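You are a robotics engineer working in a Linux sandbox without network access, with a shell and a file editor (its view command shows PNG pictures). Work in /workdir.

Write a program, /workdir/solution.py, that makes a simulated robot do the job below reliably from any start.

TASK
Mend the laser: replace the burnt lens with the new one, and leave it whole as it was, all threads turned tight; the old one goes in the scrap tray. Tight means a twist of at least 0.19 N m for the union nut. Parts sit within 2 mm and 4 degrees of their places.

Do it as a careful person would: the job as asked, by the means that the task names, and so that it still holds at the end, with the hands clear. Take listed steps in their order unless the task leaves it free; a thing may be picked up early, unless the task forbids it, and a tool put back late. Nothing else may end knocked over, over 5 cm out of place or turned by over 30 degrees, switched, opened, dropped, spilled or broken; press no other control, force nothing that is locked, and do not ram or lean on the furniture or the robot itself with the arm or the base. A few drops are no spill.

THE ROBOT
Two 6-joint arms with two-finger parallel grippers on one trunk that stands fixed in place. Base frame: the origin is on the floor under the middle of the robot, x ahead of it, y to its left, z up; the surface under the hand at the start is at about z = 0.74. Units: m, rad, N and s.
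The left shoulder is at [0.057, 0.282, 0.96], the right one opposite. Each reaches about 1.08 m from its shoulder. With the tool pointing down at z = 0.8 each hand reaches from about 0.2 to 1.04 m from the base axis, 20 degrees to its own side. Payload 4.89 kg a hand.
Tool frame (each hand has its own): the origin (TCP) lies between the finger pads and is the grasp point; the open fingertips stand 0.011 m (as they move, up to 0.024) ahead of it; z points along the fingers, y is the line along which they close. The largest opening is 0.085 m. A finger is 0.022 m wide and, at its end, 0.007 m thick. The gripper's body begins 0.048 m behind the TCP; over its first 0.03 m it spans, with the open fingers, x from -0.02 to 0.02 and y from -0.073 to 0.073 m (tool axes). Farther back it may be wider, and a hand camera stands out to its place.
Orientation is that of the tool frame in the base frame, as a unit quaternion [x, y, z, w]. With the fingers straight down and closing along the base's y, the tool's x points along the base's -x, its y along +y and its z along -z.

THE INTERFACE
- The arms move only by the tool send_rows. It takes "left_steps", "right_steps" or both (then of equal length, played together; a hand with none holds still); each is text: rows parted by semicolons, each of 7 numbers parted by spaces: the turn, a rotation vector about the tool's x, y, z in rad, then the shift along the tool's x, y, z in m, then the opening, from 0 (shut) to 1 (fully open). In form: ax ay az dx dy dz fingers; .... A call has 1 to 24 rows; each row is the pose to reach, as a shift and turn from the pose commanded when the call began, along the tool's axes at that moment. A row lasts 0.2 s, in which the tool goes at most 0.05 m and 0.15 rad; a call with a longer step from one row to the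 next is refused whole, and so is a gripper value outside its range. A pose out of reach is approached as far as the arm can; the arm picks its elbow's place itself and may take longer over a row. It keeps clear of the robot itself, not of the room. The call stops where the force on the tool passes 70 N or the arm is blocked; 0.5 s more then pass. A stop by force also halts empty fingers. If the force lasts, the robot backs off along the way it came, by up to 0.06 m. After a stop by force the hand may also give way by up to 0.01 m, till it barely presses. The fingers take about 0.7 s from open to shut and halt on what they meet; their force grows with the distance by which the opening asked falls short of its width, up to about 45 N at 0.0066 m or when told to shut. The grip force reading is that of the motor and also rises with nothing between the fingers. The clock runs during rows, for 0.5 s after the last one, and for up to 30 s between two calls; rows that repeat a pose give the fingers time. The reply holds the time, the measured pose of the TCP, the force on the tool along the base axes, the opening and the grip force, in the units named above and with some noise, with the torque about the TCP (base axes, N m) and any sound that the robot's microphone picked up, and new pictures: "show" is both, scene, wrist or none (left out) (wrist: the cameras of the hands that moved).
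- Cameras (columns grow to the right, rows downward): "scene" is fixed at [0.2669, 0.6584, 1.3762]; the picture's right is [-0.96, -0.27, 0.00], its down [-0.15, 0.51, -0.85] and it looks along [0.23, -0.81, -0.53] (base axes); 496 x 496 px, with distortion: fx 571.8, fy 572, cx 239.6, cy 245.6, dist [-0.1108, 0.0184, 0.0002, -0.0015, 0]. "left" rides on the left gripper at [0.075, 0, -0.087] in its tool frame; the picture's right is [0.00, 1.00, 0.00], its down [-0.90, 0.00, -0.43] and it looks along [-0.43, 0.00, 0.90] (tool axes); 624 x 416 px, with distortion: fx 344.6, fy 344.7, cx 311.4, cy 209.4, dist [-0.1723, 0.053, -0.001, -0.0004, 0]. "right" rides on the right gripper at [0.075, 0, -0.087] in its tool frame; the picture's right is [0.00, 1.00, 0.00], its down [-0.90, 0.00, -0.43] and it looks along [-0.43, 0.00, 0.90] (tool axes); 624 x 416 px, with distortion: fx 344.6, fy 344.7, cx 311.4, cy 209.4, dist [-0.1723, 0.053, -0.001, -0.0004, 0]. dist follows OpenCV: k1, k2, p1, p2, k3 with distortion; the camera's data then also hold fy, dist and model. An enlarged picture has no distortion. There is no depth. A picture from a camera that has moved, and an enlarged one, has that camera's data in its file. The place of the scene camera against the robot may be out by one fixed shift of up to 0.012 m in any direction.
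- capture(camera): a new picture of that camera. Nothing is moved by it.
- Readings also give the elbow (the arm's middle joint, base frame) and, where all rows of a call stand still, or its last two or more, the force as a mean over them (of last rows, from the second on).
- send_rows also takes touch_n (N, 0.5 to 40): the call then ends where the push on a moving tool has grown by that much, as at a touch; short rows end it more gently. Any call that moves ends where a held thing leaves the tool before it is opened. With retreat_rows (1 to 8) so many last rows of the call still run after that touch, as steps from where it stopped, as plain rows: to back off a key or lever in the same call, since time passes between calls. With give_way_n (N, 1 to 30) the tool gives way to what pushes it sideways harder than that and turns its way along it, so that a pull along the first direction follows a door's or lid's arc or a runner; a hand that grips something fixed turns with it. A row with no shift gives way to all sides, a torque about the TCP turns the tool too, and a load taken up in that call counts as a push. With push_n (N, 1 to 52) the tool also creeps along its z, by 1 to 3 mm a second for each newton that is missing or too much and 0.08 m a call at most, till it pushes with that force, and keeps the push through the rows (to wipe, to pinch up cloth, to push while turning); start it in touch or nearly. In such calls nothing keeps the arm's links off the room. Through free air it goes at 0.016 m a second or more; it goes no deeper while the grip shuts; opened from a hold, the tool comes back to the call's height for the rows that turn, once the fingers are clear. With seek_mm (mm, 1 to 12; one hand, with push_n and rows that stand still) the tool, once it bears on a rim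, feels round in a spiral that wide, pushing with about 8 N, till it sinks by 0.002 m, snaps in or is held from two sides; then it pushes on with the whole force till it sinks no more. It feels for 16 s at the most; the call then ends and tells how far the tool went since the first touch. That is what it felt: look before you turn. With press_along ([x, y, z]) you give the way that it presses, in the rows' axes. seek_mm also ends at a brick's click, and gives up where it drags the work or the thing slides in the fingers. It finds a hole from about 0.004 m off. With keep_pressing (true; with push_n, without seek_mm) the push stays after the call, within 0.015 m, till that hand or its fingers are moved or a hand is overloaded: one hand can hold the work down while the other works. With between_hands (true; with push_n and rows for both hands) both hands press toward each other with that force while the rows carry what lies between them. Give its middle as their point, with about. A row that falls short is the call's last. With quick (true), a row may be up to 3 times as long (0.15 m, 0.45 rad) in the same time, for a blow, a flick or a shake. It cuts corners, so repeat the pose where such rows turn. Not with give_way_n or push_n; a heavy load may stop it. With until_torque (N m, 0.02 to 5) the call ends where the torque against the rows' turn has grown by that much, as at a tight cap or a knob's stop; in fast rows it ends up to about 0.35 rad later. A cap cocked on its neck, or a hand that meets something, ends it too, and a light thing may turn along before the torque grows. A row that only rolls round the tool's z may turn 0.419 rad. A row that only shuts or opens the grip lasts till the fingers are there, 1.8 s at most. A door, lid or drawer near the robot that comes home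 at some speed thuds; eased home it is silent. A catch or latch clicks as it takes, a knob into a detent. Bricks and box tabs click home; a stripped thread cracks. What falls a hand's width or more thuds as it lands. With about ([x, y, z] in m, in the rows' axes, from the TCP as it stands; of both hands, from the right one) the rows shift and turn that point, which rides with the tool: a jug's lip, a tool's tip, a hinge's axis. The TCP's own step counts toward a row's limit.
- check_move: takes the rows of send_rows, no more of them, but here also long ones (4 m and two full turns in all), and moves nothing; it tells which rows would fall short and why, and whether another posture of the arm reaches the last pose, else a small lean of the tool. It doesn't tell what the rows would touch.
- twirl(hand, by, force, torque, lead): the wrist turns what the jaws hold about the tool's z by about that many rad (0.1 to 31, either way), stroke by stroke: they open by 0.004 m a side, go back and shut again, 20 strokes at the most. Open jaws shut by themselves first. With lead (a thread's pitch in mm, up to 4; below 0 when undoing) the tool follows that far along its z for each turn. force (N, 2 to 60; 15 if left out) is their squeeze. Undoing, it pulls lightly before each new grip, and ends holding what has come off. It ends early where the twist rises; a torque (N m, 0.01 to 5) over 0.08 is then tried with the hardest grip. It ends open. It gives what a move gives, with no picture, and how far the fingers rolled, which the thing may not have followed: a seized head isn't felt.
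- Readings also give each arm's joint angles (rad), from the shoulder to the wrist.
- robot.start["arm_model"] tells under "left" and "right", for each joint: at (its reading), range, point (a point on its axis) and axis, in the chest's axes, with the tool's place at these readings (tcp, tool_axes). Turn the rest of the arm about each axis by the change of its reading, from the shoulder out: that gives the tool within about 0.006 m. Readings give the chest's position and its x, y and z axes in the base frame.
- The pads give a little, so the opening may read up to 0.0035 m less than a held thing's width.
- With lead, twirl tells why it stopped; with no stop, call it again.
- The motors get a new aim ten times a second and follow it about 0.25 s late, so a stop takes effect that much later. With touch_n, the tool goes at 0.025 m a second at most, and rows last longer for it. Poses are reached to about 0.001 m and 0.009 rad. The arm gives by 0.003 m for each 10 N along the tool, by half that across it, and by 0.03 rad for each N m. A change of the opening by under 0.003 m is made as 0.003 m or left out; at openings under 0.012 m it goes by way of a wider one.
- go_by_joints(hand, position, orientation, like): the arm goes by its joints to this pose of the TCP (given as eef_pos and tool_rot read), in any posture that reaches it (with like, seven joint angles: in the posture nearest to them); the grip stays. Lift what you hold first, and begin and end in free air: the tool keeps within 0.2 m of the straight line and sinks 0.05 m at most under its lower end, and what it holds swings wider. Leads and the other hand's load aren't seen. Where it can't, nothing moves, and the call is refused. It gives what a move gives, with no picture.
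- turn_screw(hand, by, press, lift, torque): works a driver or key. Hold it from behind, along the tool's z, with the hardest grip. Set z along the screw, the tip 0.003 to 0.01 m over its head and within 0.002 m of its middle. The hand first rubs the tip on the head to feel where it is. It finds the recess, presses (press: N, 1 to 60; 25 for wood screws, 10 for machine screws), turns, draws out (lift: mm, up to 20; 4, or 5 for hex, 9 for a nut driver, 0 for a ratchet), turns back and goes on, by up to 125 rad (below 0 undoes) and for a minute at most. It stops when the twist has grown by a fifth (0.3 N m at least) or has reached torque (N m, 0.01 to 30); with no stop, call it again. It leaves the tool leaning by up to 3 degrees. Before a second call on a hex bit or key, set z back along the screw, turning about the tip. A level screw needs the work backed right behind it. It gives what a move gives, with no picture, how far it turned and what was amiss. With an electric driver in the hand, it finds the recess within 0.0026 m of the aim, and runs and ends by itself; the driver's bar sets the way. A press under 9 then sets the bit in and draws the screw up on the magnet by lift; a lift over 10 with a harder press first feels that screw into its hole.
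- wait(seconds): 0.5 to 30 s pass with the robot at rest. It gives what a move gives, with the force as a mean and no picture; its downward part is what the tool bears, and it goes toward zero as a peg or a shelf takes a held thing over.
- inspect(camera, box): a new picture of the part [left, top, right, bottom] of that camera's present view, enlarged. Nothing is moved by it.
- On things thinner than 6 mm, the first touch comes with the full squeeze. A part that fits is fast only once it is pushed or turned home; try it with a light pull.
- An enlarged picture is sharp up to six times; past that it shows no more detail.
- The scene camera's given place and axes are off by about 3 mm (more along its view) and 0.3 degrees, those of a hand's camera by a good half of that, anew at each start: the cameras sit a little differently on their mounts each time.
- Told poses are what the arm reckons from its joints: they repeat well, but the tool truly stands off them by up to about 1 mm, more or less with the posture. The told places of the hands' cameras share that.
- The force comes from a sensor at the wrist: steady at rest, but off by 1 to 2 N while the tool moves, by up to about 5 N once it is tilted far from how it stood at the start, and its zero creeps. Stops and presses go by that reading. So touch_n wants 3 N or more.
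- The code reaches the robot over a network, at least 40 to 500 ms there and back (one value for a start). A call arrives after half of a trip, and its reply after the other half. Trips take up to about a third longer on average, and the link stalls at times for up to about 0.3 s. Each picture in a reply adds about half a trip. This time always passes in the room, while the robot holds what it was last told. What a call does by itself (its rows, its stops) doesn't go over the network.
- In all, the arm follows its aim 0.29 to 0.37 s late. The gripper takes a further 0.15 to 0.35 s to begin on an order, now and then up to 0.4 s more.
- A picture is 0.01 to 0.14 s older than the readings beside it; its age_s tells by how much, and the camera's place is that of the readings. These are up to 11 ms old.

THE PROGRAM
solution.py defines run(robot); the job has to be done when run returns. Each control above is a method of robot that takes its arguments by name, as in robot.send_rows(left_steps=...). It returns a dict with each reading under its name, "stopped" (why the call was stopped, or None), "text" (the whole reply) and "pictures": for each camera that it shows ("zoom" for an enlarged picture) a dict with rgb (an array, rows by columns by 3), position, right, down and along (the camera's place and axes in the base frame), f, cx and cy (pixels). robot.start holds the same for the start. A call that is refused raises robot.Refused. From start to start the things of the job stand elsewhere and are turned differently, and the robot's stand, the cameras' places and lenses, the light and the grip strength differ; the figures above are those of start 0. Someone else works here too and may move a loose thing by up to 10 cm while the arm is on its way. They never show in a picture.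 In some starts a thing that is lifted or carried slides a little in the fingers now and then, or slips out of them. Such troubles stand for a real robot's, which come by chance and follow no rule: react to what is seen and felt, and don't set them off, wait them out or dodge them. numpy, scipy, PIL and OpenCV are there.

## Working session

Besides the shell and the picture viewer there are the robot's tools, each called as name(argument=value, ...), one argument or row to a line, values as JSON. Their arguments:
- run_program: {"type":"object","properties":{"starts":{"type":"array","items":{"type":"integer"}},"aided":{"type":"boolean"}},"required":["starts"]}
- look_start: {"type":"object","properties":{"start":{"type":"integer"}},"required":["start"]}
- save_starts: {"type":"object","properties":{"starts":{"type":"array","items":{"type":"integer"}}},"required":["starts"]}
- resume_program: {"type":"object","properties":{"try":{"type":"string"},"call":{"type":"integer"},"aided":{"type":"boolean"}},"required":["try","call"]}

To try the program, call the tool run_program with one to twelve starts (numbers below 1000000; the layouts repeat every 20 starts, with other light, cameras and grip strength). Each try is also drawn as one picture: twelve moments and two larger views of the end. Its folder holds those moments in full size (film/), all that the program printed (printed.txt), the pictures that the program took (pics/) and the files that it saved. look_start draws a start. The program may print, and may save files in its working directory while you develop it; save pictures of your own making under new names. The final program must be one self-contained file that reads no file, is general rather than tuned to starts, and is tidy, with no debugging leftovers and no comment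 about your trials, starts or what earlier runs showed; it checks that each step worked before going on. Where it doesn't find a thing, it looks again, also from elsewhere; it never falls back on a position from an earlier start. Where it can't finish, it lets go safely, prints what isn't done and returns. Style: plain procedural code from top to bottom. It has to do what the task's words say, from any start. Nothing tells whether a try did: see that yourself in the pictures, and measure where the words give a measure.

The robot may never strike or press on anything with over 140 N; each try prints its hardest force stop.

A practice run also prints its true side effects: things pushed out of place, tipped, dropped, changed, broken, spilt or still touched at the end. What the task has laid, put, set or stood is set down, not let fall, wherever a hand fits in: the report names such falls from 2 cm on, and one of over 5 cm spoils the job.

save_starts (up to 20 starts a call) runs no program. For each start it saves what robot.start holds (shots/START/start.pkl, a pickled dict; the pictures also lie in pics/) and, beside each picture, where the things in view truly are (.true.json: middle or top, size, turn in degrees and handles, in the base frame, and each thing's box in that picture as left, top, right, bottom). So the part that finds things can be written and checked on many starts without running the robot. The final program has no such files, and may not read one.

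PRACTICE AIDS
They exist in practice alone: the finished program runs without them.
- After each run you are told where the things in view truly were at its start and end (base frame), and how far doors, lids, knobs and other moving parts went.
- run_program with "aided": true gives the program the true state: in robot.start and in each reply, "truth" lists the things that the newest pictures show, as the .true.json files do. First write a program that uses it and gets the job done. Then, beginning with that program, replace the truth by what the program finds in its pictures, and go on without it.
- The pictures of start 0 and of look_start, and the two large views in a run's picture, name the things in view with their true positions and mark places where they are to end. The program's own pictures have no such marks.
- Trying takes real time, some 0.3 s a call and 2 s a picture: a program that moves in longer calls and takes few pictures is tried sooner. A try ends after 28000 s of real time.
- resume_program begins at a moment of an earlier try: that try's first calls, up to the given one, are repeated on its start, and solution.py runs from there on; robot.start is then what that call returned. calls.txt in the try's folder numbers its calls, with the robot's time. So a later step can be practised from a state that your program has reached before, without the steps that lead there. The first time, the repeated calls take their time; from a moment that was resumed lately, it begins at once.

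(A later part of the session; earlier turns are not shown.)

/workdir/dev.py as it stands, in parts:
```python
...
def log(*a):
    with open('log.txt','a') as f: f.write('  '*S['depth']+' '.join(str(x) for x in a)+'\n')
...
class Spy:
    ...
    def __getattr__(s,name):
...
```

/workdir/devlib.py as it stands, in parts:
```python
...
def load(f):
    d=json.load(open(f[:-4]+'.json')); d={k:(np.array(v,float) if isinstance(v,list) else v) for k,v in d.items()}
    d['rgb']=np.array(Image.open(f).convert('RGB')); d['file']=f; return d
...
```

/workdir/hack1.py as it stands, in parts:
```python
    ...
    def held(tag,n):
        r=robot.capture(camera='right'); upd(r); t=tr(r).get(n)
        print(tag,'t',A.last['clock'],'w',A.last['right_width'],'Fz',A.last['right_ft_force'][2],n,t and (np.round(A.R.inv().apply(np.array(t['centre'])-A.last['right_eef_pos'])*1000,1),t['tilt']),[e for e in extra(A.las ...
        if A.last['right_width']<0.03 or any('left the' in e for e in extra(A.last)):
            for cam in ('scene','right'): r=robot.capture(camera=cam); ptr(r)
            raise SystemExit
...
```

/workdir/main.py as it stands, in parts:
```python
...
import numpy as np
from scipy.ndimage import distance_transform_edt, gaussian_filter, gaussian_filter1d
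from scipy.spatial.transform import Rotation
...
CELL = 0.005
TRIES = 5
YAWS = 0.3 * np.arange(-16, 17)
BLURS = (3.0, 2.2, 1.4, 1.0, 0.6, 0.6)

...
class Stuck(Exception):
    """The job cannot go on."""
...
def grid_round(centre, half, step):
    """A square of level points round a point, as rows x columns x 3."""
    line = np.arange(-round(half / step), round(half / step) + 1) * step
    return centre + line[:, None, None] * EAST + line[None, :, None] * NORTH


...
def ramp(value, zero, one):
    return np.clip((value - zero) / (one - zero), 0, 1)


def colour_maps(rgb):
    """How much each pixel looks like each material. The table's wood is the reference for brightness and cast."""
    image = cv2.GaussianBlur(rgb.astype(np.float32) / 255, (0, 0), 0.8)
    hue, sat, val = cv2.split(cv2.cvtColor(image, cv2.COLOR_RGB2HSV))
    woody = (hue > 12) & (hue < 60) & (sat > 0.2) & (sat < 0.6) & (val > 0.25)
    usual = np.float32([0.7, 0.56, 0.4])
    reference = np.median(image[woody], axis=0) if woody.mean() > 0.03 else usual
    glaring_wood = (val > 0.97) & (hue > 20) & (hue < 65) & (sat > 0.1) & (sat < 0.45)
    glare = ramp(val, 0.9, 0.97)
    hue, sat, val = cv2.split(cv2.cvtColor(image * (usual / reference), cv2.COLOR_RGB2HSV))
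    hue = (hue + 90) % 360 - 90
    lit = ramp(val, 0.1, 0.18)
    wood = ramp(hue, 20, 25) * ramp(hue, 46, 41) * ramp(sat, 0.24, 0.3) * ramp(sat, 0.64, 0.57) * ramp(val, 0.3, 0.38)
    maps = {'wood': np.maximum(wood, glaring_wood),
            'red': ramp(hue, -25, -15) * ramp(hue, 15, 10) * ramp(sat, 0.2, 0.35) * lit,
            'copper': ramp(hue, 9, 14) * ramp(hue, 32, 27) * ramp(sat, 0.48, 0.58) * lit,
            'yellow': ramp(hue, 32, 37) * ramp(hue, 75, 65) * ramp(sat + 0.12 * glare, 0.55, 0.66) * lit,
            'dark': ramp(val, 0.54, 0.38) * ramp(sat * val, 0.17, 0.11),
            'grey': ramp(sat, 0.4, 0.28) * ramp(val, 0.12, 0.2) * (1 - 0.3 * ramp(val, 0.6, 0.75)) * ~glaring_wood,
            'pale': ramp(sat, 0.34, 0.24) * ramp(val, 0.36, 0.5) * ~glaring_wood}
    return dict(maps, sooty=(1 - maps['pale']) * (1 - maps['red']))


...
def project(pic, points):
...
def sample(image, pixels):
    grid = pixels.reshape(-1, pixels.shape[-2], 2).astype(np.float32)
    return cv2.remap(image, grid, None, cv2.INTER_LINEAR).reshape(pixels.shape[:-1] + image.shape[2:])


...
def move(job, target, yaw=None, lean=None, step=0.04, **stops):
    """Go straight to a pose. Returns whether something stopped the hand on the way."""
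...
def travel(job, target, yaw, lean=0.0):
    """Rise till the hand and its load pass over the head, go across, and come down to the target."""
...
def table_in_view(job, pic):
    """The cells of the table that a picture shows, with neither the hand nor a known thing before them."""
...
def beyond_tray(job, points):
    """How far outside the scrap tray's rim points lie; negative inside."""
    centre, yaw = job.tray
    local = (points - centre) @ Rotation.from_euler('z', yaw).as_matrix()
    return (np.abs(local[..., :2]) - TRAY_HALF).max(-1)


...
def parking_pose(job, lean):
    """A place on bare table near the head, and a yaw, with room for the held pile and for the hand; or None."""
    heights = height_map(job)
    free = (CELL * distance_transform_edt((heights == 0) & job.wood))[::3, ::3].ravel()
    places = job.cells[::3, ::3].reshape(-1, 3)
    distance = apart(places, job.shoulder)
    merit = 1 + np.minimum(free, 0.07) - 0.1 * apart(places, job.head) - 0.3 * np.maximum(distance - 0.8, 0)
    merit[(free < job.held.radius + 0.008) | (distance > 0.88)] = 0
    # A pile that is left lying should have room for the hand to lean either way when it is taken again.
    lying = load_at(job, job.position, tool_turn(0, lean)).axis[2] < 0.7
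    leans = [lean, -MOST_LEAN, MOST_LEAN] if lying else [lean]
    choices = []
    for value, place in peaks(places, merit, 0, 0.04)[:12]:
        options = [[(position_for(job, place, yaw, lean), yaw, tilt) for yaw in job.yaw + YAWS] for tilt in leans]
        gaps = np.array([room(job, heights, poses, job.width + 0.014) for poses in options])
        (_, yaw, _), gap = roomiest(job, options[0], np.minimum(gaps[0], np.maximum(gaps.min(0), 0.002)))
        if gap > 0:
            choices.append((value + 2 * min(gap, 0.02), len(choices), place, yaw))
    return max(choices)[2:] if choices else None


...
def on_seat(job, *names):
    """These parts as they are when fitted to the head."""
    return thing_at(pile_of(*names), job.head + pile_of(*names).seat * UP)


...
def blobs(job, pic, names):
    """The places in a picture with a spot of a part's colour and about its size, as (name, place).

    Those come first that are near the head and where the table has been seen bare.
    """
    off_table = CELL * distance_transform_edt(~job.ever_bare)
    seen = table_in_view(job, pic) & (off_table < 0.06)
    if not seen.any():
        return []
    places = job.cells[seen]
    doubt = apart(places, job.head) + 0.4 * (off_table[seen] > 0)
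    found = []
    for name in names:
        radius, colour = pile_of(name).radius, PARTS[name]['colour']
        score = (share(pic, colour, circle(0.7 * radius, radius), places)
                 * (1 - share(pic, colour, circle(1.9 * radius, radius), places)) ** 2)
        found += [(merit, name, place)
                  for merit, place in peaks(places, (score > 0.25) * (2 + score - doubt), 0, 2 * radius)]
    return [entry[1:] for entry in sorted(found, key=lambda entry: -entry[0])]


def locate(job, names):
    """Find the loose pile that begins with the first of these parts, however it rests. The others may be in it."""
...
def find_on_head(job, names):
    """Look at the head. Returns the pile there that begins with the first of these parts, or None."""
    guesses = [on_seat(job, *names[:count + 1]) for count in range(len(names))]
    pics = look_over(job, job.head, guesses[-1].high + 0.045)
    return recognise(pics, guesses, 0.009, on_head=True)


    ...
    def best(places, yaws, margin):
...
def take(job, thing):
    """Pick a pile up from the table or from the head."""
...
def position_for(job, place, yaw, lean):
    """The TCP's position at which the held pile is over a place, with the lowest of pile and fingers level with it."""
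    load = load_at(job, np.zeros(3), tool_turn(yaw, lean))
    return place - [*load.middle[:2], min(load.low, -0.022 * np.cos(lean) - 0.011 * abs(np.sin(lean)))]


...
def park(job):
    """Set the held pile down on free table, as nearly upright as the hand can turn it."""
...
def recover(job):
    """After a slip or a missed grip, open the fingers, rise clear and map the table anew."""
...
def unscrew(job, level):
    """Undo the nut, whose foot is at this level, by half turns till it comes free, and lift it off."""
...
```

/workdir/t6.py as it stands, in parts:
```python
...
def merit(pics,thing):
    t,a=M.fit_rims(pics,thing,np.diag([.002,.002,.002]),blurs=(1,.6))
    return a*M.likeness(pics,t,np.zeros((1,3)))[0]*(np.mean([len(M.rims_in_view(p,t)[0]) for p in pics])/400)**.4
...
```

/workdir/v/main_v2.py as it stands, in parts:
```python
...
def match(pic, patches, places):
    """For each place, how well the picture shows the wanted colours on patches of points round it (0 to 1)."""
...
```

View /workdir/a.png

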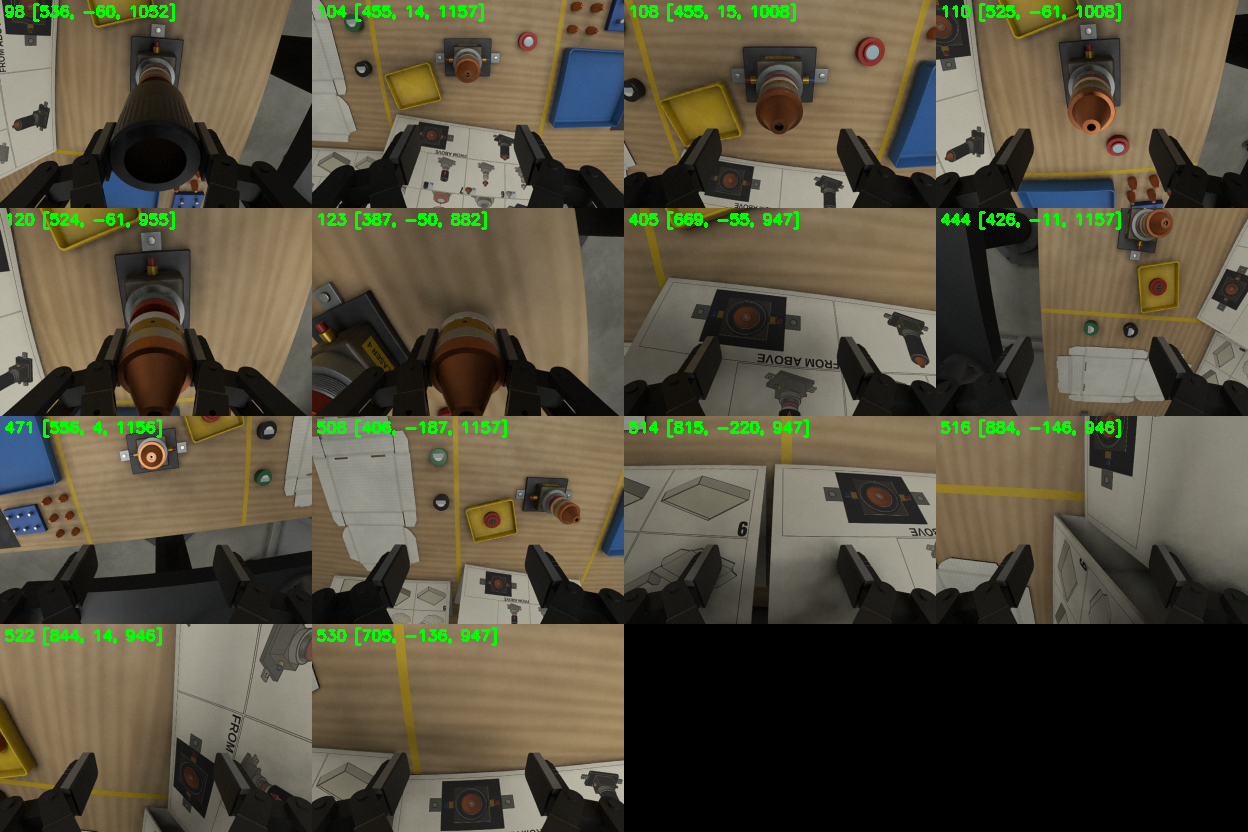

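```bash
cd /workdir
python - <<'E'
s=open('main.py').read()
old='''    Those come first that are near the head and where the table has been seen bare.
    """
    off_table = CELL * distance_transform_edt(~job.ever_bare)
    seen = table_in_view(job, pic) & (off_table < 0.06)
'''
new='''    Those come first that are near the head and where the table has been seen bare. Spots on large things, such as a
    drawing on a leaflet, are left out.
    """
    floor = job.ever_bare | (job.tray is not None and beyond_tray(job, job.cells) < 0)
    off_table = CELL * distance_transform_edt(~floor)
    seen = table_in_view(job, pic) & (floor | (maximum_filter(off_table, 21) < 0.06))
'''
assert old in s
s=s.replace(old,new)
s=s.replace("from scipy.ndimage import distance_transform_edt, gaussian_filter, gaussian_filter1d","from scipy.ndimage import distance_transform_edt, maximum_filter")
old='''    merit[(free < job.held.radius + 0.008)'''
new='''    merit += EDGE * np.minimum(places[:, 0] - job.head[0], 0.06)
    merit[(free < job.held.radius + 0.008)'''
s=s.replace(old,new).replace("TRIES = 5\n","TRIES = 5\nEDGE = 0.25\n")
open('main.py','w').write(s)
E
grep -n "gaussian_filter" main.py
python - <<'E'
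import pickle,glob,numpy as np,cv2,sys
sys.path.insert(0,'/workdir')
import main as M
from types import SimpleNamespace
from scipy.ndimage import distance_transform_edt as edt, maximum_filter
ims=[]
for f in sorted(glob.glob('/workdir/runs/02[69]_*/dump.pkl')+glob.glob('/workdir/runs/030*/dump.pkl'))[-12:]:
    j=SimpleNamespace(**pickle.load(open(f,'rb'))['job'])
    floor=j.ever_bare|(M.beyond_tray(j,j.cells)<0); off=.005*edt(~floor); ok=floor|(maximum_filter(off,21)<.06)
    im=np.zeros(floor.shape+(3,),np.uint8); im[ok]=(0,160,255); im[floor]=(200,200,200)
    ims.append(cv2.resize(im[::-1,::-1],None,fx=1.5,fy=1.5,interpolation=0)); print(f[14:-9],round(off[70:91,70:91].max(),3),end='; ')
cv2.imwrite('/workdir/a.png',np.vstack([np.hstack(ims[i:i+4]) for i in range(0,12,4)]))
E
```

```text
026_start1026 0.045; 026_start1027 0.045; 026_start1033 0.045; 026_start6034 0.045; 029_start51 0.045; 029_start56 0.045; 029_start60 0.045; 030_start2047 0.045; 030_start3007 0.045; 030_start4027 0.045; 030_start87 0.045; Traceback (most recent call last):
  File "<stdin>", line 12, in <module>
    return _nx.concatenate(arrs, 0, dtype=dtype, casting=casting)
           ~~~~~~~~~~~~~~~^^^^^^^^^^^^^^^^^^^^^^^^^^^^^^^^^^^^^^^
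ValueError: all the input array dimensions except for the concatenation axis must match exactly, but along dimension 1, the array at index 0 has size 968 and the array at index 2 has size 726
```

View /workdir/a.png

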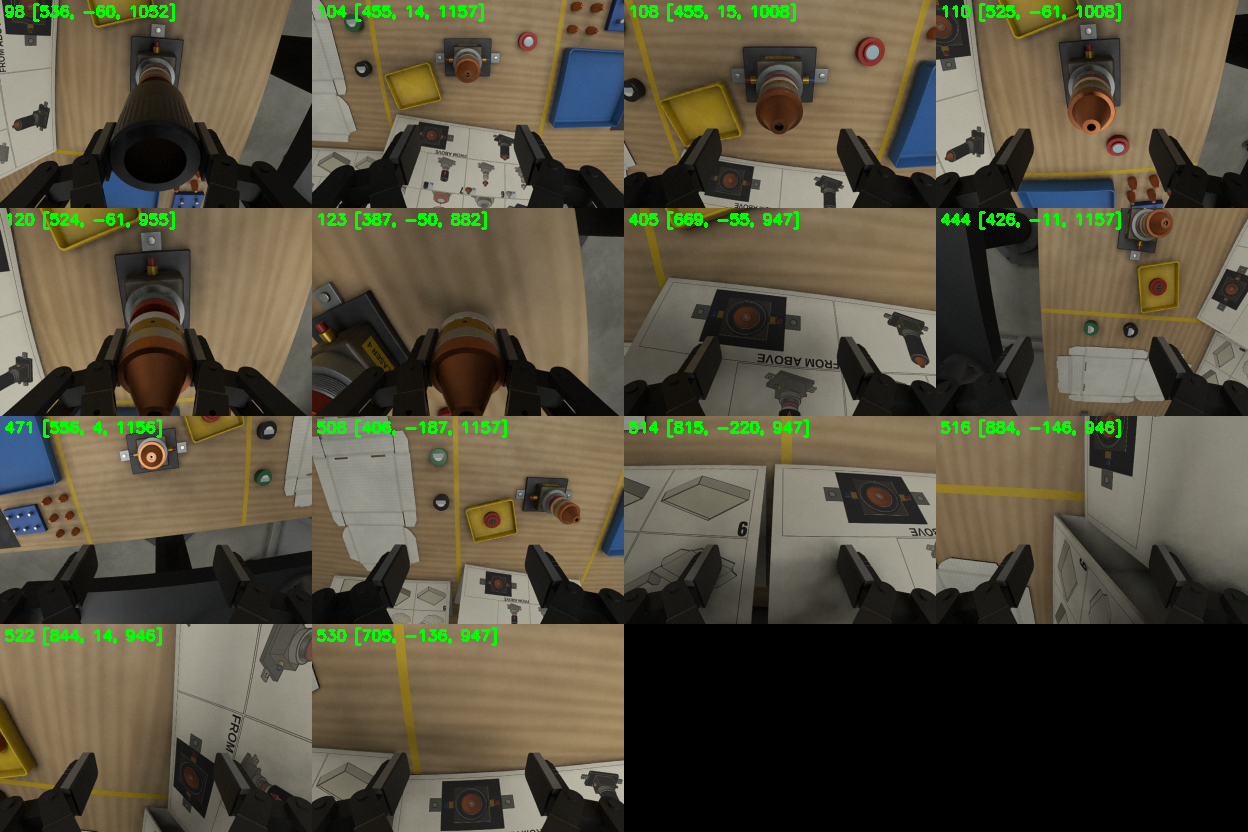

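```bash
cd /workdir && cat > t12.py <<'E'
import pickle,glob,numpy as np,cv2,sys
sys.path.insert(0,'/workdir')
import main as M
from types import SimpleNamespace
from scipy.ndimage import distance_transform_edt as edt, maximum_filter
ims=[]
for f in sorted(sum([glob.glob('/workdir/runs/%s*/dump.pkl'%a) for a in sys.argv[1:]],[]))[-8:]:
    j=SimpleNamespace(**pickle.load(open(f,'rb'))['job'])
    floor=j.ever_bare|(M.beyond_tray(j,j.cells)<0); off=.005*edt(~floor); ok=floor|(maximum_filter(off,21)<.06)
    im=np.zeros(floor.shape+(3,),np.uint8); im[ok]=(0,160,255); im[floor]=(200,200,200)
    ims.append(cv2.resize(im[::-1,::-1],None,fx=1.5,fy=1.5,interpolation=0))
while len(ims)%4: ims.append(ims[0]*0)
cv2.imwrite('/workdir/a.png',np.vstack([np.hstack(ims[i:i+4]) for i in range(0,len(ims),4)]))
E
python t12.py 026_start1033 029 030
```

```text
(no output)
```

View /workdir/a.png

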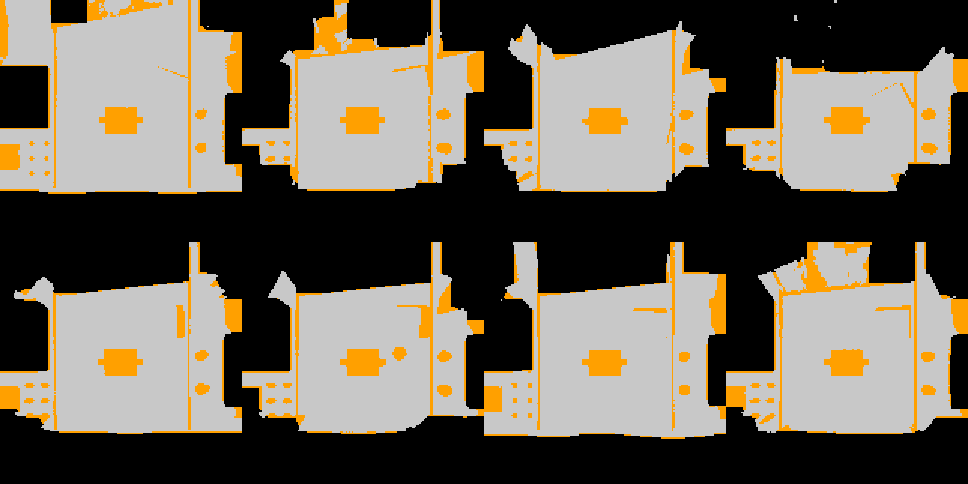

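```bash
cd /workdir && cat > t13.py <<'E'
import glob,json,numpy as np,cv2,sys,pickle
sys.path.insert(0,'/workdir')
import main as M
def load(f):
    d=json.load(open(f[:-4]+'.json')); p={k:np.array(d[k],float) for k in ('position','right','down','along')}
    p.update(f=d['f'],fy=d['fy'],cx=d['cx'],cy=d['cy'],dist=d['dist'],rgb=cv2.imread(f)[...,::-1].copy()); return p
out=[]
for run in sys.argv[1:]:
    j=pickle.load(open('runs/%s/dump.pkl'%run,'rb'))['job']; h=j['head']
    pts=M.grid_round(h+[.31,0.02,0],.06,.005); best=[]
    for f in sorted(glob.glob('runs/%s/pics/*_right.png'%run))[1:]:
        p=load(f)
        if p['position'][2]<.93: continue
        w=cv2.morphologyEx(M.colour_maps(p['rgb'])['wood'],cv2.MORPH_OPEN,np.ones((7,7),np.uint8))
        best.append(((M.sample(w,M.project(p,pts))>.3).mean(),f))
    for v,f in sorted(best)[::-1][:2]:
        p=load(f); w=cv2.morphologyEx(M.colour_maps(p['rgb'])['wood'],cv2.MORPH_OPEN,np.ones((7,7),np.uint8))>.3
        im=p['rgb'][...,::-1].copy(); m=im.copy(); m[w]=(m[w]*.5+[0,120,0]).astype(np.uint8); print(run,f[-13:-10],round(v,2))
        out.append(cv2.resize(np.vstack([im,m]),None,fx=.33,fy=.33,interpolation=cv2.INTER_AREA))
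cv2.imwrite('a.png',np.hstack(out))
E
python t13.py 026_start1033 029_start51 030_start4027
```

```text
026_start1033 488 0.76
026_start1033 485 0.76
029_start51 278 0.13
029_start51 019 0.11
030_start4027 660 0.0
030_start4027 658 0.0
```

View /workdir/a.png

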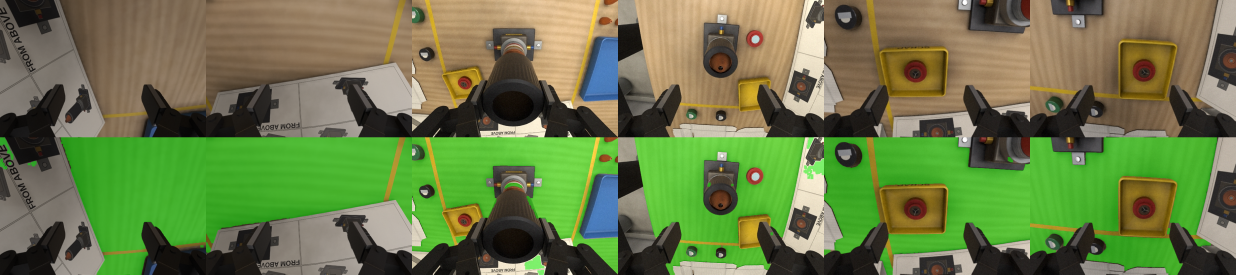

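```bash
cd /workdir && sed -i 's/fx=.33,fy=.33/fx=.5,fy=.5/' t13.py && python t13.py 030_start87 029_start51 && python - <<'E'
import glob,numpy as np,cv2,sys,json,pickle
sys.path.insert(0,'/workdir')
import main as M
def load(f):
    d=json.load(open(f[:-4]+'.json')); p={k:np.array(d[k],float) for k in ('position','right','down','along')}
    p.update(f=d['f'],fy=d['fy'],cx=d['cx'],cy=d['cy'],dist=d['dist'],rgb=cv2.imread(f)[...,::-1].copy()); return p
# saturation of glaring pixels: on known table (ring round the head) against on the leaflet
rows=[]
for d in sorted(glob.glob('/workdir/runs/0[23]*_start*/dump.pkl')):
    j=pickle.load(open(d,'rb'))['job']
    if not j or j['head'] is None: continue
    h=j['head']; T=[];L=[]
    for f in sorted(glob.glob(d[:-8]+'pics/*_right.png'))[2:8]:
        p=load(f); hsv=cv2.cvtColor(cv2.GaussianBlur(p['rgb'].astype(np.float32)/255,(0,0),.8),cv2.COLOR_RGB2HSV)
        for pts,acc in ((M.grid_round(h+[-.02,.0,0],.15,.005),T),(M.grid_round(h+[.32,0,0],.06,.004),L)):
            v=M.sample(hsv,M.project(p,pts)).reshape(-1,3); acc.append(v[(v[:,2]>.97)&(v[:,0]>20)&(v[:,0]<65)&(v[:,1]>.1)&(v[:,1]<.45)])
    T=np.vstack(T);L=np.vstack(L)
    if len(T)>300 or len(L)>60:
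        q=lambda a:np.round(np.percentile(a[:,1],[3,50,97]),2).tolist() if len(a)>20 else ''
        print(d[14:-9],'table',len(T),q(T),'leaflet',len(L),q(L))
E
```

```text
030_start87 005 0.74
030_start87 031 0.69
029_start51 278 0.13
029_start51 019 0.11
020_start1002 table 0  leaflet 492 [0.13, 0.15, 0.17]
021_start0 table 10224 [0.19, 0.31, 0.4] leaflet 12 
022_start4023 table 0  leaflet 482 [0.13, 0.14, 0.19]
023_start9008 table 130 [0.11, 0.4, 0.41] leaflet 2271 [0.15, 0.18, 0.21]
025_start8005 table 0  leaflet 898 [0.1, 0.12, 0.13]
029_start51 table 0  leaflet 97 [0.14, 0.15, 0.16]
030_start87 table 318 [0.3, 0.31, 0.33] leaflet 287 [0.1, 0.11, 0.12]
```

View /workdir/a.png

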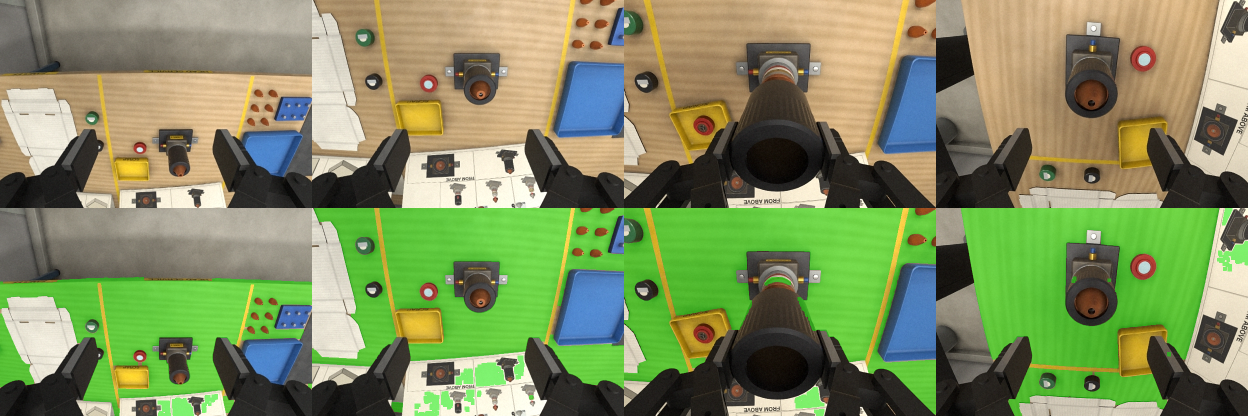

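```bash
cd /workdir && python - <<'E'
s=open('main.py').read()
old='''    glare = ramp(val, 0.9, 0.97)
'''
new='''    unlike_paper = sat > 0.5 * (1 - reference[2] / reference[0])
    glare = ramp(val, 0.9, 0.97)
'''
assert old in s
s=s.replace(old,new).replace("np.maximum(wood, glaring_wood),","np.maximum(wood, glaring_wood & unlike_paper),")
open('main.py','w').write(s)
E
cat > t14.py <<'E'
import glob,numpy as np,cv2,sys,json,importlib.util,re
from multiprocessing import Pool
sys.path.insert(0,'/workdir'); sys.path.insert(0,'/workdir/v')
import main as M, main_v6 as O
def load(f):
    d=json.load(open(f[:-4]+'.json')); p={k:np.array(d[k],float) for k in ('position','right','down','along')}
    p.update(f=d['f'],fy=d['fy'],cx=d['cx'],cy=d['cy'],dist=d['dist'],rgb=cv2.imread(f)[...,::-1].copy()); return p
def one(d):
    fs=sorted(glob.glob(d+'/pics/*_right.png'))[3:12]
    if len(fs)<6: return None
    ps=[load(f) for f in fs]; h=np.array([*np.mean([ps[0]['position'],ps[2]['position']],0)[:2],.74])
    r=np.zeros((2,2))
    for p in ps:
        if p['position'][2]<.93: continue
        for k,m in enumerate((O,M)):
            w=cv2.morphologyEx(m.colour_maps(p['rgb'])['wood'],cv2.MORPH_OPEN,np.ones((7,7),np.uint8))
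            r[0,k]+=(M.sample(w,M.project(p,M.grid_round(h+[-.02,0,0],.15,.005)))>.3).sum()
            r[1,k]+=(M.sample(w,M.project(p,M.grid_round(h+[.33,0,0],.06,.005)))>.3).sum()
    return d[14:],r
if __name__=='__main__':
    R=[x for x in Pool(6).map(one,sorted(glob.glob('/workdir/runs/0[23]*_start*'))) if x]
    print(len(R))
    for d,r in R:
        if r[0,1]<.995*r[0,0] or r[1].max()>30: print(d,'table kept %.3f'%(r[0,1]/r[0,0]),'leaflet',r[1])
E
python t14.py
```

```text
63
020_start1002 table kept 1.000 leaflet [278.   0.]
021_start0 table kept 0.984 leaflet [41.  3.]
022_start4023 table kept 1.000 leaflet [454.   3.]
023_start9008 table kept 1.000 leaflet [1740.    0.]
025_start8005 table kept 1.000 leaflet [360.   0.]
030_start87 table kept 1.000 leaflet [431.   0.]
```

```bash
cd /workdir && cat > edge.py <<'E'
"""development only: drops the nut again and again along its carry. 11xxx parks as before, 12xxx away from the edge"""
import sys,os,numpy as np,traceback
sys.path.insert(0,'/workdir')
import dev
def patch(spy):
    M=dev.M; start=int(os.getcwd().split('start')[-1].split('_')[0]); rng=np.random.default_rng(start)
    M.EDGE=0.0 if start<12000 else 0.25
    orig=spy.__getattr__('send_rows'); st={}
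    def send_rows(**kw):
        if st.get('armed'):
            st['armed']=False; job=dev.S['job']; rows=[r.split() for r in kw['right_steps'].split(';')]
            j=int(rng.integers(0,len(rows))); rows=rows[:j+2]; rows+=[list(rows[-1]) for _ in range(9)]
            for i in range(j,j+5): rows[i][6]='%.4f'%min((job.width+0.005)/0.085,1)
            kw['right_steps']=';'.join(' '.join(r) for r in rows[:24]); r=orig(**kw); r['stopped']='injected'; return r
        return orig(**kw)
    spy.send_rows=send_rows
    nut=('nut',)
    def settle(job):
        for _ in range(8):
            try:
                thing=M.locate(job,nut); M.take(job,thing)
                if thing.upright: return
                M.park(job)
            except M.Slipped: M.recover(job)
        raise M.Stuck('no upright nut')
    def take_off(job,names):
        M.unscrew(job,M.on_seat(job,'nut').foot[2])
        for k in range(6):
            place,yaw=M.parking_pose(job,0.0); top=job.table+job.held.pile.clear+.012
            A=M.position_for(job,np.array([*job.head[:2],top]),yaw,0.0); B=M.position_for(job,np.array([*place[:2],top]),yaw,0.0)
            C=M.position_for(job,place+.02*M.UP,yaw,0.0)
            mode=rng.choice(['off','on','down'],p=[.4,.4,.2]); a,b={'off':(A,B),'on':(B,A),'down':(B,C)}[mode]
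            M.travel(job,a,yaw); st['armed']=True; rel=lambda p:np.round((np.array(p)-job.head)*1000).astype(int).tolist()
            try: M.move(job,b,step=.025)
            except M.Slipped: pass
            dev.log('DROP',mode,'park',rel(place)[:2],'at',rel(job.position)); M.recover(job)
            on=M.find_on_head(job,nut); t=dev.S['full']['union nut']
            dev.log('LAND',rel(t['centre']),t['tilt'])
            if on:
                dev.log('ONHEAD')
                try: M.unscrew(job,on.foot[2]) if on.foot[2]<job.table+.067 else M.take(job,on)
                except M.Slipped: M.recover(job); settle(job)
            else: settle(job)
            dev.log('GOT')
        raise M.Stuck('experiment over')
    M.take_off=take_off
def run(robot): dev.run(robot,patch)
E
cat > edge_sum.py <<'E'
import glob,sys,re
for f in sorted(glob.glob('runs/%s_start*/log.txt'%sys.argv[1])):
    t=' '.join(l.strip() for l in open(f) if re.match(r'\s*(DROP|LAND|GOT|ONHEAD)',l))
    print(f[9:-8],t.replace(', ',',').replace('DROP ','\n   ').replace('LAND','->').replace('park ',''))
E
printf "import sys\nsys.path.insert(0,'/workdir')\nfrom edge import run\n" > solution.py
```

```text
(no output)
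```

run_program(
  starts=[11000,11001,11002,11003,11004,11006,12000,12001,12002,12003,12004,12006],
  aided=true,
)

```text
start 11000: the program ran to its end; ended at 800 s after 421 calls; force stops 0; side effects: lab leaflet was pushed out of place; picture: runs/032_start11000/film.png
truly, at the start (base frame, m): new lens middle [0.573, 0.05, 0.748], turned 166.0 degrees; outer cone middle [0.48, 0.065, 0.876], turned -90.0 degrees; union nut middle [0.48, 0.065, 0.839], turned -90.0 degrees; scrap tray top [0.536, -0.076, 0.744], turned 117.0 degrees; blue tray middle [0.555, 0.408, 0.757], turned -90.0 degrees; head leaflet middle [0.73, 0.038, 0.873], turned -89.0 degrees; black sample mount middle [0.5, -0.2, 0.75], turned -90.0 degrees; scrap tray middle [0.536, -0.076, 0.752], turned -63.0 degrees; nozzle tip middle [0.405, 0.312, 0.756], turned 90.0 degrees; nozzle tip middle [0.405, 0.362, 0.756], turned 90.0 degrees; sample box left back ear middle [0.549, -0.289, 0.741], turned to 0.0 degrees (shut 90.0, open 0.0); sample box left lid wing middle [0.643, -0.298, 0.741], turned to 0.0 degrees (shut 90.0, open 0.0); nozzle tip middle [0.355, 0.312, 0.756], turned 90.0 degrees; sample box left side middle [0.453, -0.289, 0.741], turned to 0.0 degrees (shut 90.0, open 0.0); green sample mount middle [0.39, -0.2, 0.75], turned -90.0 degrees; sample box lid middle [0.641, -0.4, 0.741], turned to 0.0 degrees (shut 90.0, open 0.0)
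truly, at the end (base frame, m): new lens middle [0.573, 0.05, 0.748], turned 166.0 degrees; outer cone middle [0.479, 0.066, 0.876], turned -96.0 degrees; union nut middle [0.48, 0.065, 0.844], turned 84.0 degrees; scrap tray top [0.536, -0.076, 0.744], turned 117.0 degrees; head leaflet middle [0.928, 0.063, 0.873], turned -83.0 degrees; box leaflet middle [0.817, -0.423, 0.873], turned -78.0 degrees; nozzle tip middle [0.405, 0.362, 0.756], turned 90.0 degrees; blue tray middle [0.555, 0.408, 0.757], turned -90.0 degrees; scrap tray middle [0.536, -0.076, 0.752], turned -63.0 degrees; nozzle tip middle [0.405, 0.312, 0.756], turned 90.0 degrees; sample box left lid wing middle [0.6, -0.305, 0.742], turned to 0.0 degrees (shut 90.0, open 0.0); nozzle tip middle [0.355, 0.312, 0.756], turned 90.0 degrees; nozzle tip middle [0.305, 0.312, 0.756], turned 90.0 degrees; black sample mount middle [0.5, -0.2, 0.75], turned -90.0 degrees; sample box lid flap middle [0.687, -0.403, 0.741], turned to -0.0 degrees (shut 90.0, open 0.0)
truly, parts that move: sample box left back ear turns from 90 (shut) to 0 (open) degrees: 0 at the start, 0 to 0 on the way, 0 at the end; sample box left lid wing turns from 90 (shut) to 0 (open) degrees: 0 at the start, 0 to 0 on the way, 0 at the end; sample box left side turns from 90 (shut) to 0 (open) degrees: 0 at the start, 0 to 0 on the way, 0 at the end; sample box lid turns from 90 (shut) to 0 (open) degrees: 0 at the start, 0 to 0 on the way, 0 at the end; sample box left front ear turns from 90 (shut) to 0 (open) degrees: 0 at the start, 0 to 0 on the way, 0 at the end; sample box back wall turns from 90 (shut) to 0 (open) degrees: -0 at the start, -0 to -0 on the way, -0 at the end; sample box front wall turns from 90 (shut) to 0 (open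) degrees: -0 at the start, -0 to -0 on the way, -0 at the end; sample box lid flap turns from 90 (shut) to 0 (open) degrees: 0 at the start, 0 to 0 on the way, -0 at the end
Stopped: the nut was not found. Not done: unscrew the nut; take the rings and cones off; put the burnt lens in the scrap tray; fit the new lens; put the rings and cones back; put the nut back; tighten the nut.

start 11001: the program ran to its end; ended at 841 s after 469 calls; force stops 0; side effects: hd nut was dropped, not set down; picture: runs/032_start11001/film.png
truly, at the start (base frame, m): new lens middle [0.489, 0.155, 0.748], turned 68.0 degrees; outer cone middle [0.53, 0.015, 0.876], turned -90.0 degrees; union nut middle [0.53, 0.015, 0.839], turned -90.0 degrees; scrap tray top [0.599, -0.12, 0.744], turned 104.0 degrees; nozzle tip middle [0.455, 0.262, 0.756], turned 90.0 degrees; nozzle tip middle [0.455, 0.312, 0.756], turned 90.0 degrees; nozzle tip middle [0.405, 0.262, 0.756], turned 90.0 degrees; nozzle tip middle [0.405, 0.312, 0.756], turned 90.0 degrees; nozzle tip middle [0.355, 0.262, 0.756], turned 90.0 degrees; nozzle tip middle [0.355, 0.312, 0.756], turned 90.0 degrees; blue tray middle [0.605, 0.358, 0.757], turned -90.0 degrees; black sample mount middle [0.55, -0.25, 0.75], turned -90.0 degrees; green sample mount middle [0.44, -0.25, 0.75], turned -90.0 degrees; scrap tray middle [0.599, -0.12, 0.752], turned -76.0 degrees; sample box left side middle [0.503, -0.339, 0.741], turned to 0.0 degrees (shut 90.0, open 0.0); sample box left back ear middle [0.599, -0.339, 0.741], turned to 0.0 degrees (shut 90.0, open 0.0)
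truly, at the end (base frame, m): new lens middle [0.489, 0.155, 0.748], turned 68.0 degrees; seal ring middle [0.531, 0.016, 0.834], turned -90.0 degrees; powder ring middle [0.532, 0.016, 0.845], turned -90.0 degrees; inner cone middle [0.532, 0.016, 0.867], turned -90.0 degrees; outer cone middle [0.533, 0.017, 0.876], turned -89.0 degrees; union nut middle [0.594, 0.14, 0.775], turned 83.0 degrees; burnt lens middle [0.53, 0.015, 0.823], turned -90.0 degrees; scrap tray top [0.599, -0.12, 0.744], turned 104.0 degrees; head leaflet middle [0.816, 0.005, 0.873], turned -100.0 degrees; nozzle tip middle [0.457, 0.27, 0.756], turned 87.0 degrees; nozzle tip middle [0.455, 0.312, 0.756], turned 90.0 degrees; nozzle tip middle [0.405, 0.262, 0.756], turned 90.0 degrees; blue tray middle [0.605, 0.36, 0.757], turned -90.0 degrees; nozzle tip middle [0.405, 0.312, 0.756], turned 90.0 degrees; nozzle tip middle [0.355, 0.262, 0.756], turned 90.0 degrees; scrap tray middle [0.599, -0.12, 0.752], turned -76.0 degrees
truly, parts that move: sample box left side turns from 90 (shut) to 0 (open) degrees: 0 at the start, 0 to 0 on the way, 0 at the end; sample box left back ear turns from 90 (shut) to 0 (open) degrees: 0 at the start, 0 to 0 on the way, 0 at the end; sample box left front ear turns from 90 (shut) to 0 (open) degrees: 0 at the start, 0 to 0 on the way, 0 at the end; sample box left lid wing turns from 90 (shut) to 0 (open) degrees: 0 at the start, 0 to 0 on the way, 0 at the end; sample box back wall turns from 90 (shut) to 0 (open) degrees: -0 at the start, -0 to -0 on the way, -0 at the end; sample box lid turns from 90 (shut) to 0 (open) degrees: 0 at the start, 0 to 0 on the way, 0 at the end; sample box lid flap turns from 90 (shut) to 0 (open) degrees: 0 at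 the start, 0 to 0 on the way, 0 at the end; sample box front wall turns from 90 (shut) to 0 (open) degrees: -0 at the start, -0 to -0 on the way, -0 at the end
Stopped: experiment over. Not done: unscrew the nut; take the rings and cones off; put the burnt lens in the scrap tray; fit the new lens; put the rings and cones back; put the nut back; tighten the nut.

start 11002: the program ran to its end; ended at 356 s after 196 calls; force stops 1, the hardest at 70 N; side effects: none; picture: runs/032_start11002/film.png
truly, at the start (base frame, m): new lens middle [0.418, 0.096, 0.748], turned -71.0 degrees; outer cone middle [0.43, -0.035, 0.876], turned -90.0 degrees; union nut middle [0.43, -0.035, 0.839], turned -90.0 degrees; scrap tray top [0.5, -0.183, 0.744], turned 65.0 degrees; black sample mount middle [0.45, -0.3, 0.75], turned -90.0 degrees; scrap tray middle [0.5, -0.183, 0.752], turned -115.0 degrees; sample box left back ear middle [0.499, -0.389, 0.741], turned to 0.0 degrees (shut 90.0, open 0.0); sample box left lid wing middle [0.593, -0.398, 0.741], turned to 0.0 degrees (shut 90.0, open 0.0); head leaflet middle [0.723, -0.049, 0.873], turned -96.0 degrees; sample box left side middle [0.403, -0.389, 0.741], turned to 0.0 degrees (shut 90.0, open 0.0); green sample mount middle [0.34, -0.3, 0.75], turned -90.0 degrees; blue tray middle [0.505, 0.308, 0.757], turned -90.0 degrees; nozzle tip middle [0.355, 0.212, 0.756], turned 90.0 degrees; nozzle tip middle [0.355, 0.262, 0.756], turned 90.0 degrees; sample box lid middle [0.591, -0.5, 0.741], turned to 0.0 degrees (shut 90.0, open 0.0); sample box back wall middle [0.5, -0.5, 0.741], turned to -0.0 degrees (shut 90.0, open 0.0)
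truly, at the end (base frame, m): new lens middle [0.418, 0.096, 0.748], turned -71.0 degrees; seal ring middle [0.43, -0.035, 0.834], turned -90.0 degrees; powder ring middle [0.43, -0.035, 0.845], turned -90.0 degrees; inner cone middle [0.43, -0.035, 0.867], turned -90.0 degrees; outer cone middle [0.43, -0.035, 0.876], turned -90.0 degrees; union nut middle [0.327, -0.016, 0.775], turned 38.0 degrees; burnt lens middle [0.43, -0.035, 0.823], turned -90.0 degrees; scrap tray top [0.5, -0.183, 0.744], turned 65.0 degrees; green sample mount middle [0.34, -0.3, 0.75], turned -90.0 degrees; scrap tray middle [0.5, -0.183, 0.752], turned -115.0 degrees; black sample mount middle [0.45, -0.3, 0.75], turned -90.0 degrees; sample box left front ear middle [0.306, -0.389, 0.741], turned to 0.0 degrees (shut 90.0, open 0.0); nozzle tip middle [0.305, 0.212, 0.756], turned 90.0 degrees; nozzle tip middle [0.355, 0.212, 0.756], turned 90.0 degrees; nozzle tip middle [0.255, 0.212, 0.756], turned 90.0 degrees; sample box left side middle [0.403, -0.389, 0.741], turned to 0.0 degrees (shut 90.0, open 0.0)
truly, parts that move: sample box left back ear turns from 90 (shut) to 0 (open) degrees: 0 at the start, 0 to 0 on the way, 0 at the end; sample box left lid wing turns from 90 (shut) to 0 (open) degrees: 0 at the start, 0 to 0 on the way, 0 at the end; sample box left side turns from 90 (shut) to 0 (open) degrees: 0 at the start, 0 to 0 on the way, 0 at the end; sample box lid turns from 90 (shut) to 0 (open) degrees: 0 at the start, 0 to 0 on the way, 0 at the end; sample box back wall turns from 90 (shut) to 0 (open) degrees: -0 at the start, -0 to -0 on the way, -0 at the end; sample box left front ear turns from 90 (shut) to 0 (open) degrees: 0 at the start, 0 to 0 on the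 way, 0 at the end; sample box lid flap turns from 90 (shut) to 0 (open) degrees: 0 at the start, 0 to 0 on the way, 0 at the end
Stopped: a part slipped. Not done: unscrew the nut; take the rings and cones off; put the burnt lens in the scrap tray; fit the new lens; put the rings and cones back; put the nut back; tighten the nut.

start 11003: the program ran to its end; ended at 953 s after 511 calls; force stops 0; side effects: hd nut on the floor; hd nut was dropped, not set down; picture: runs/032_start11003/film.png
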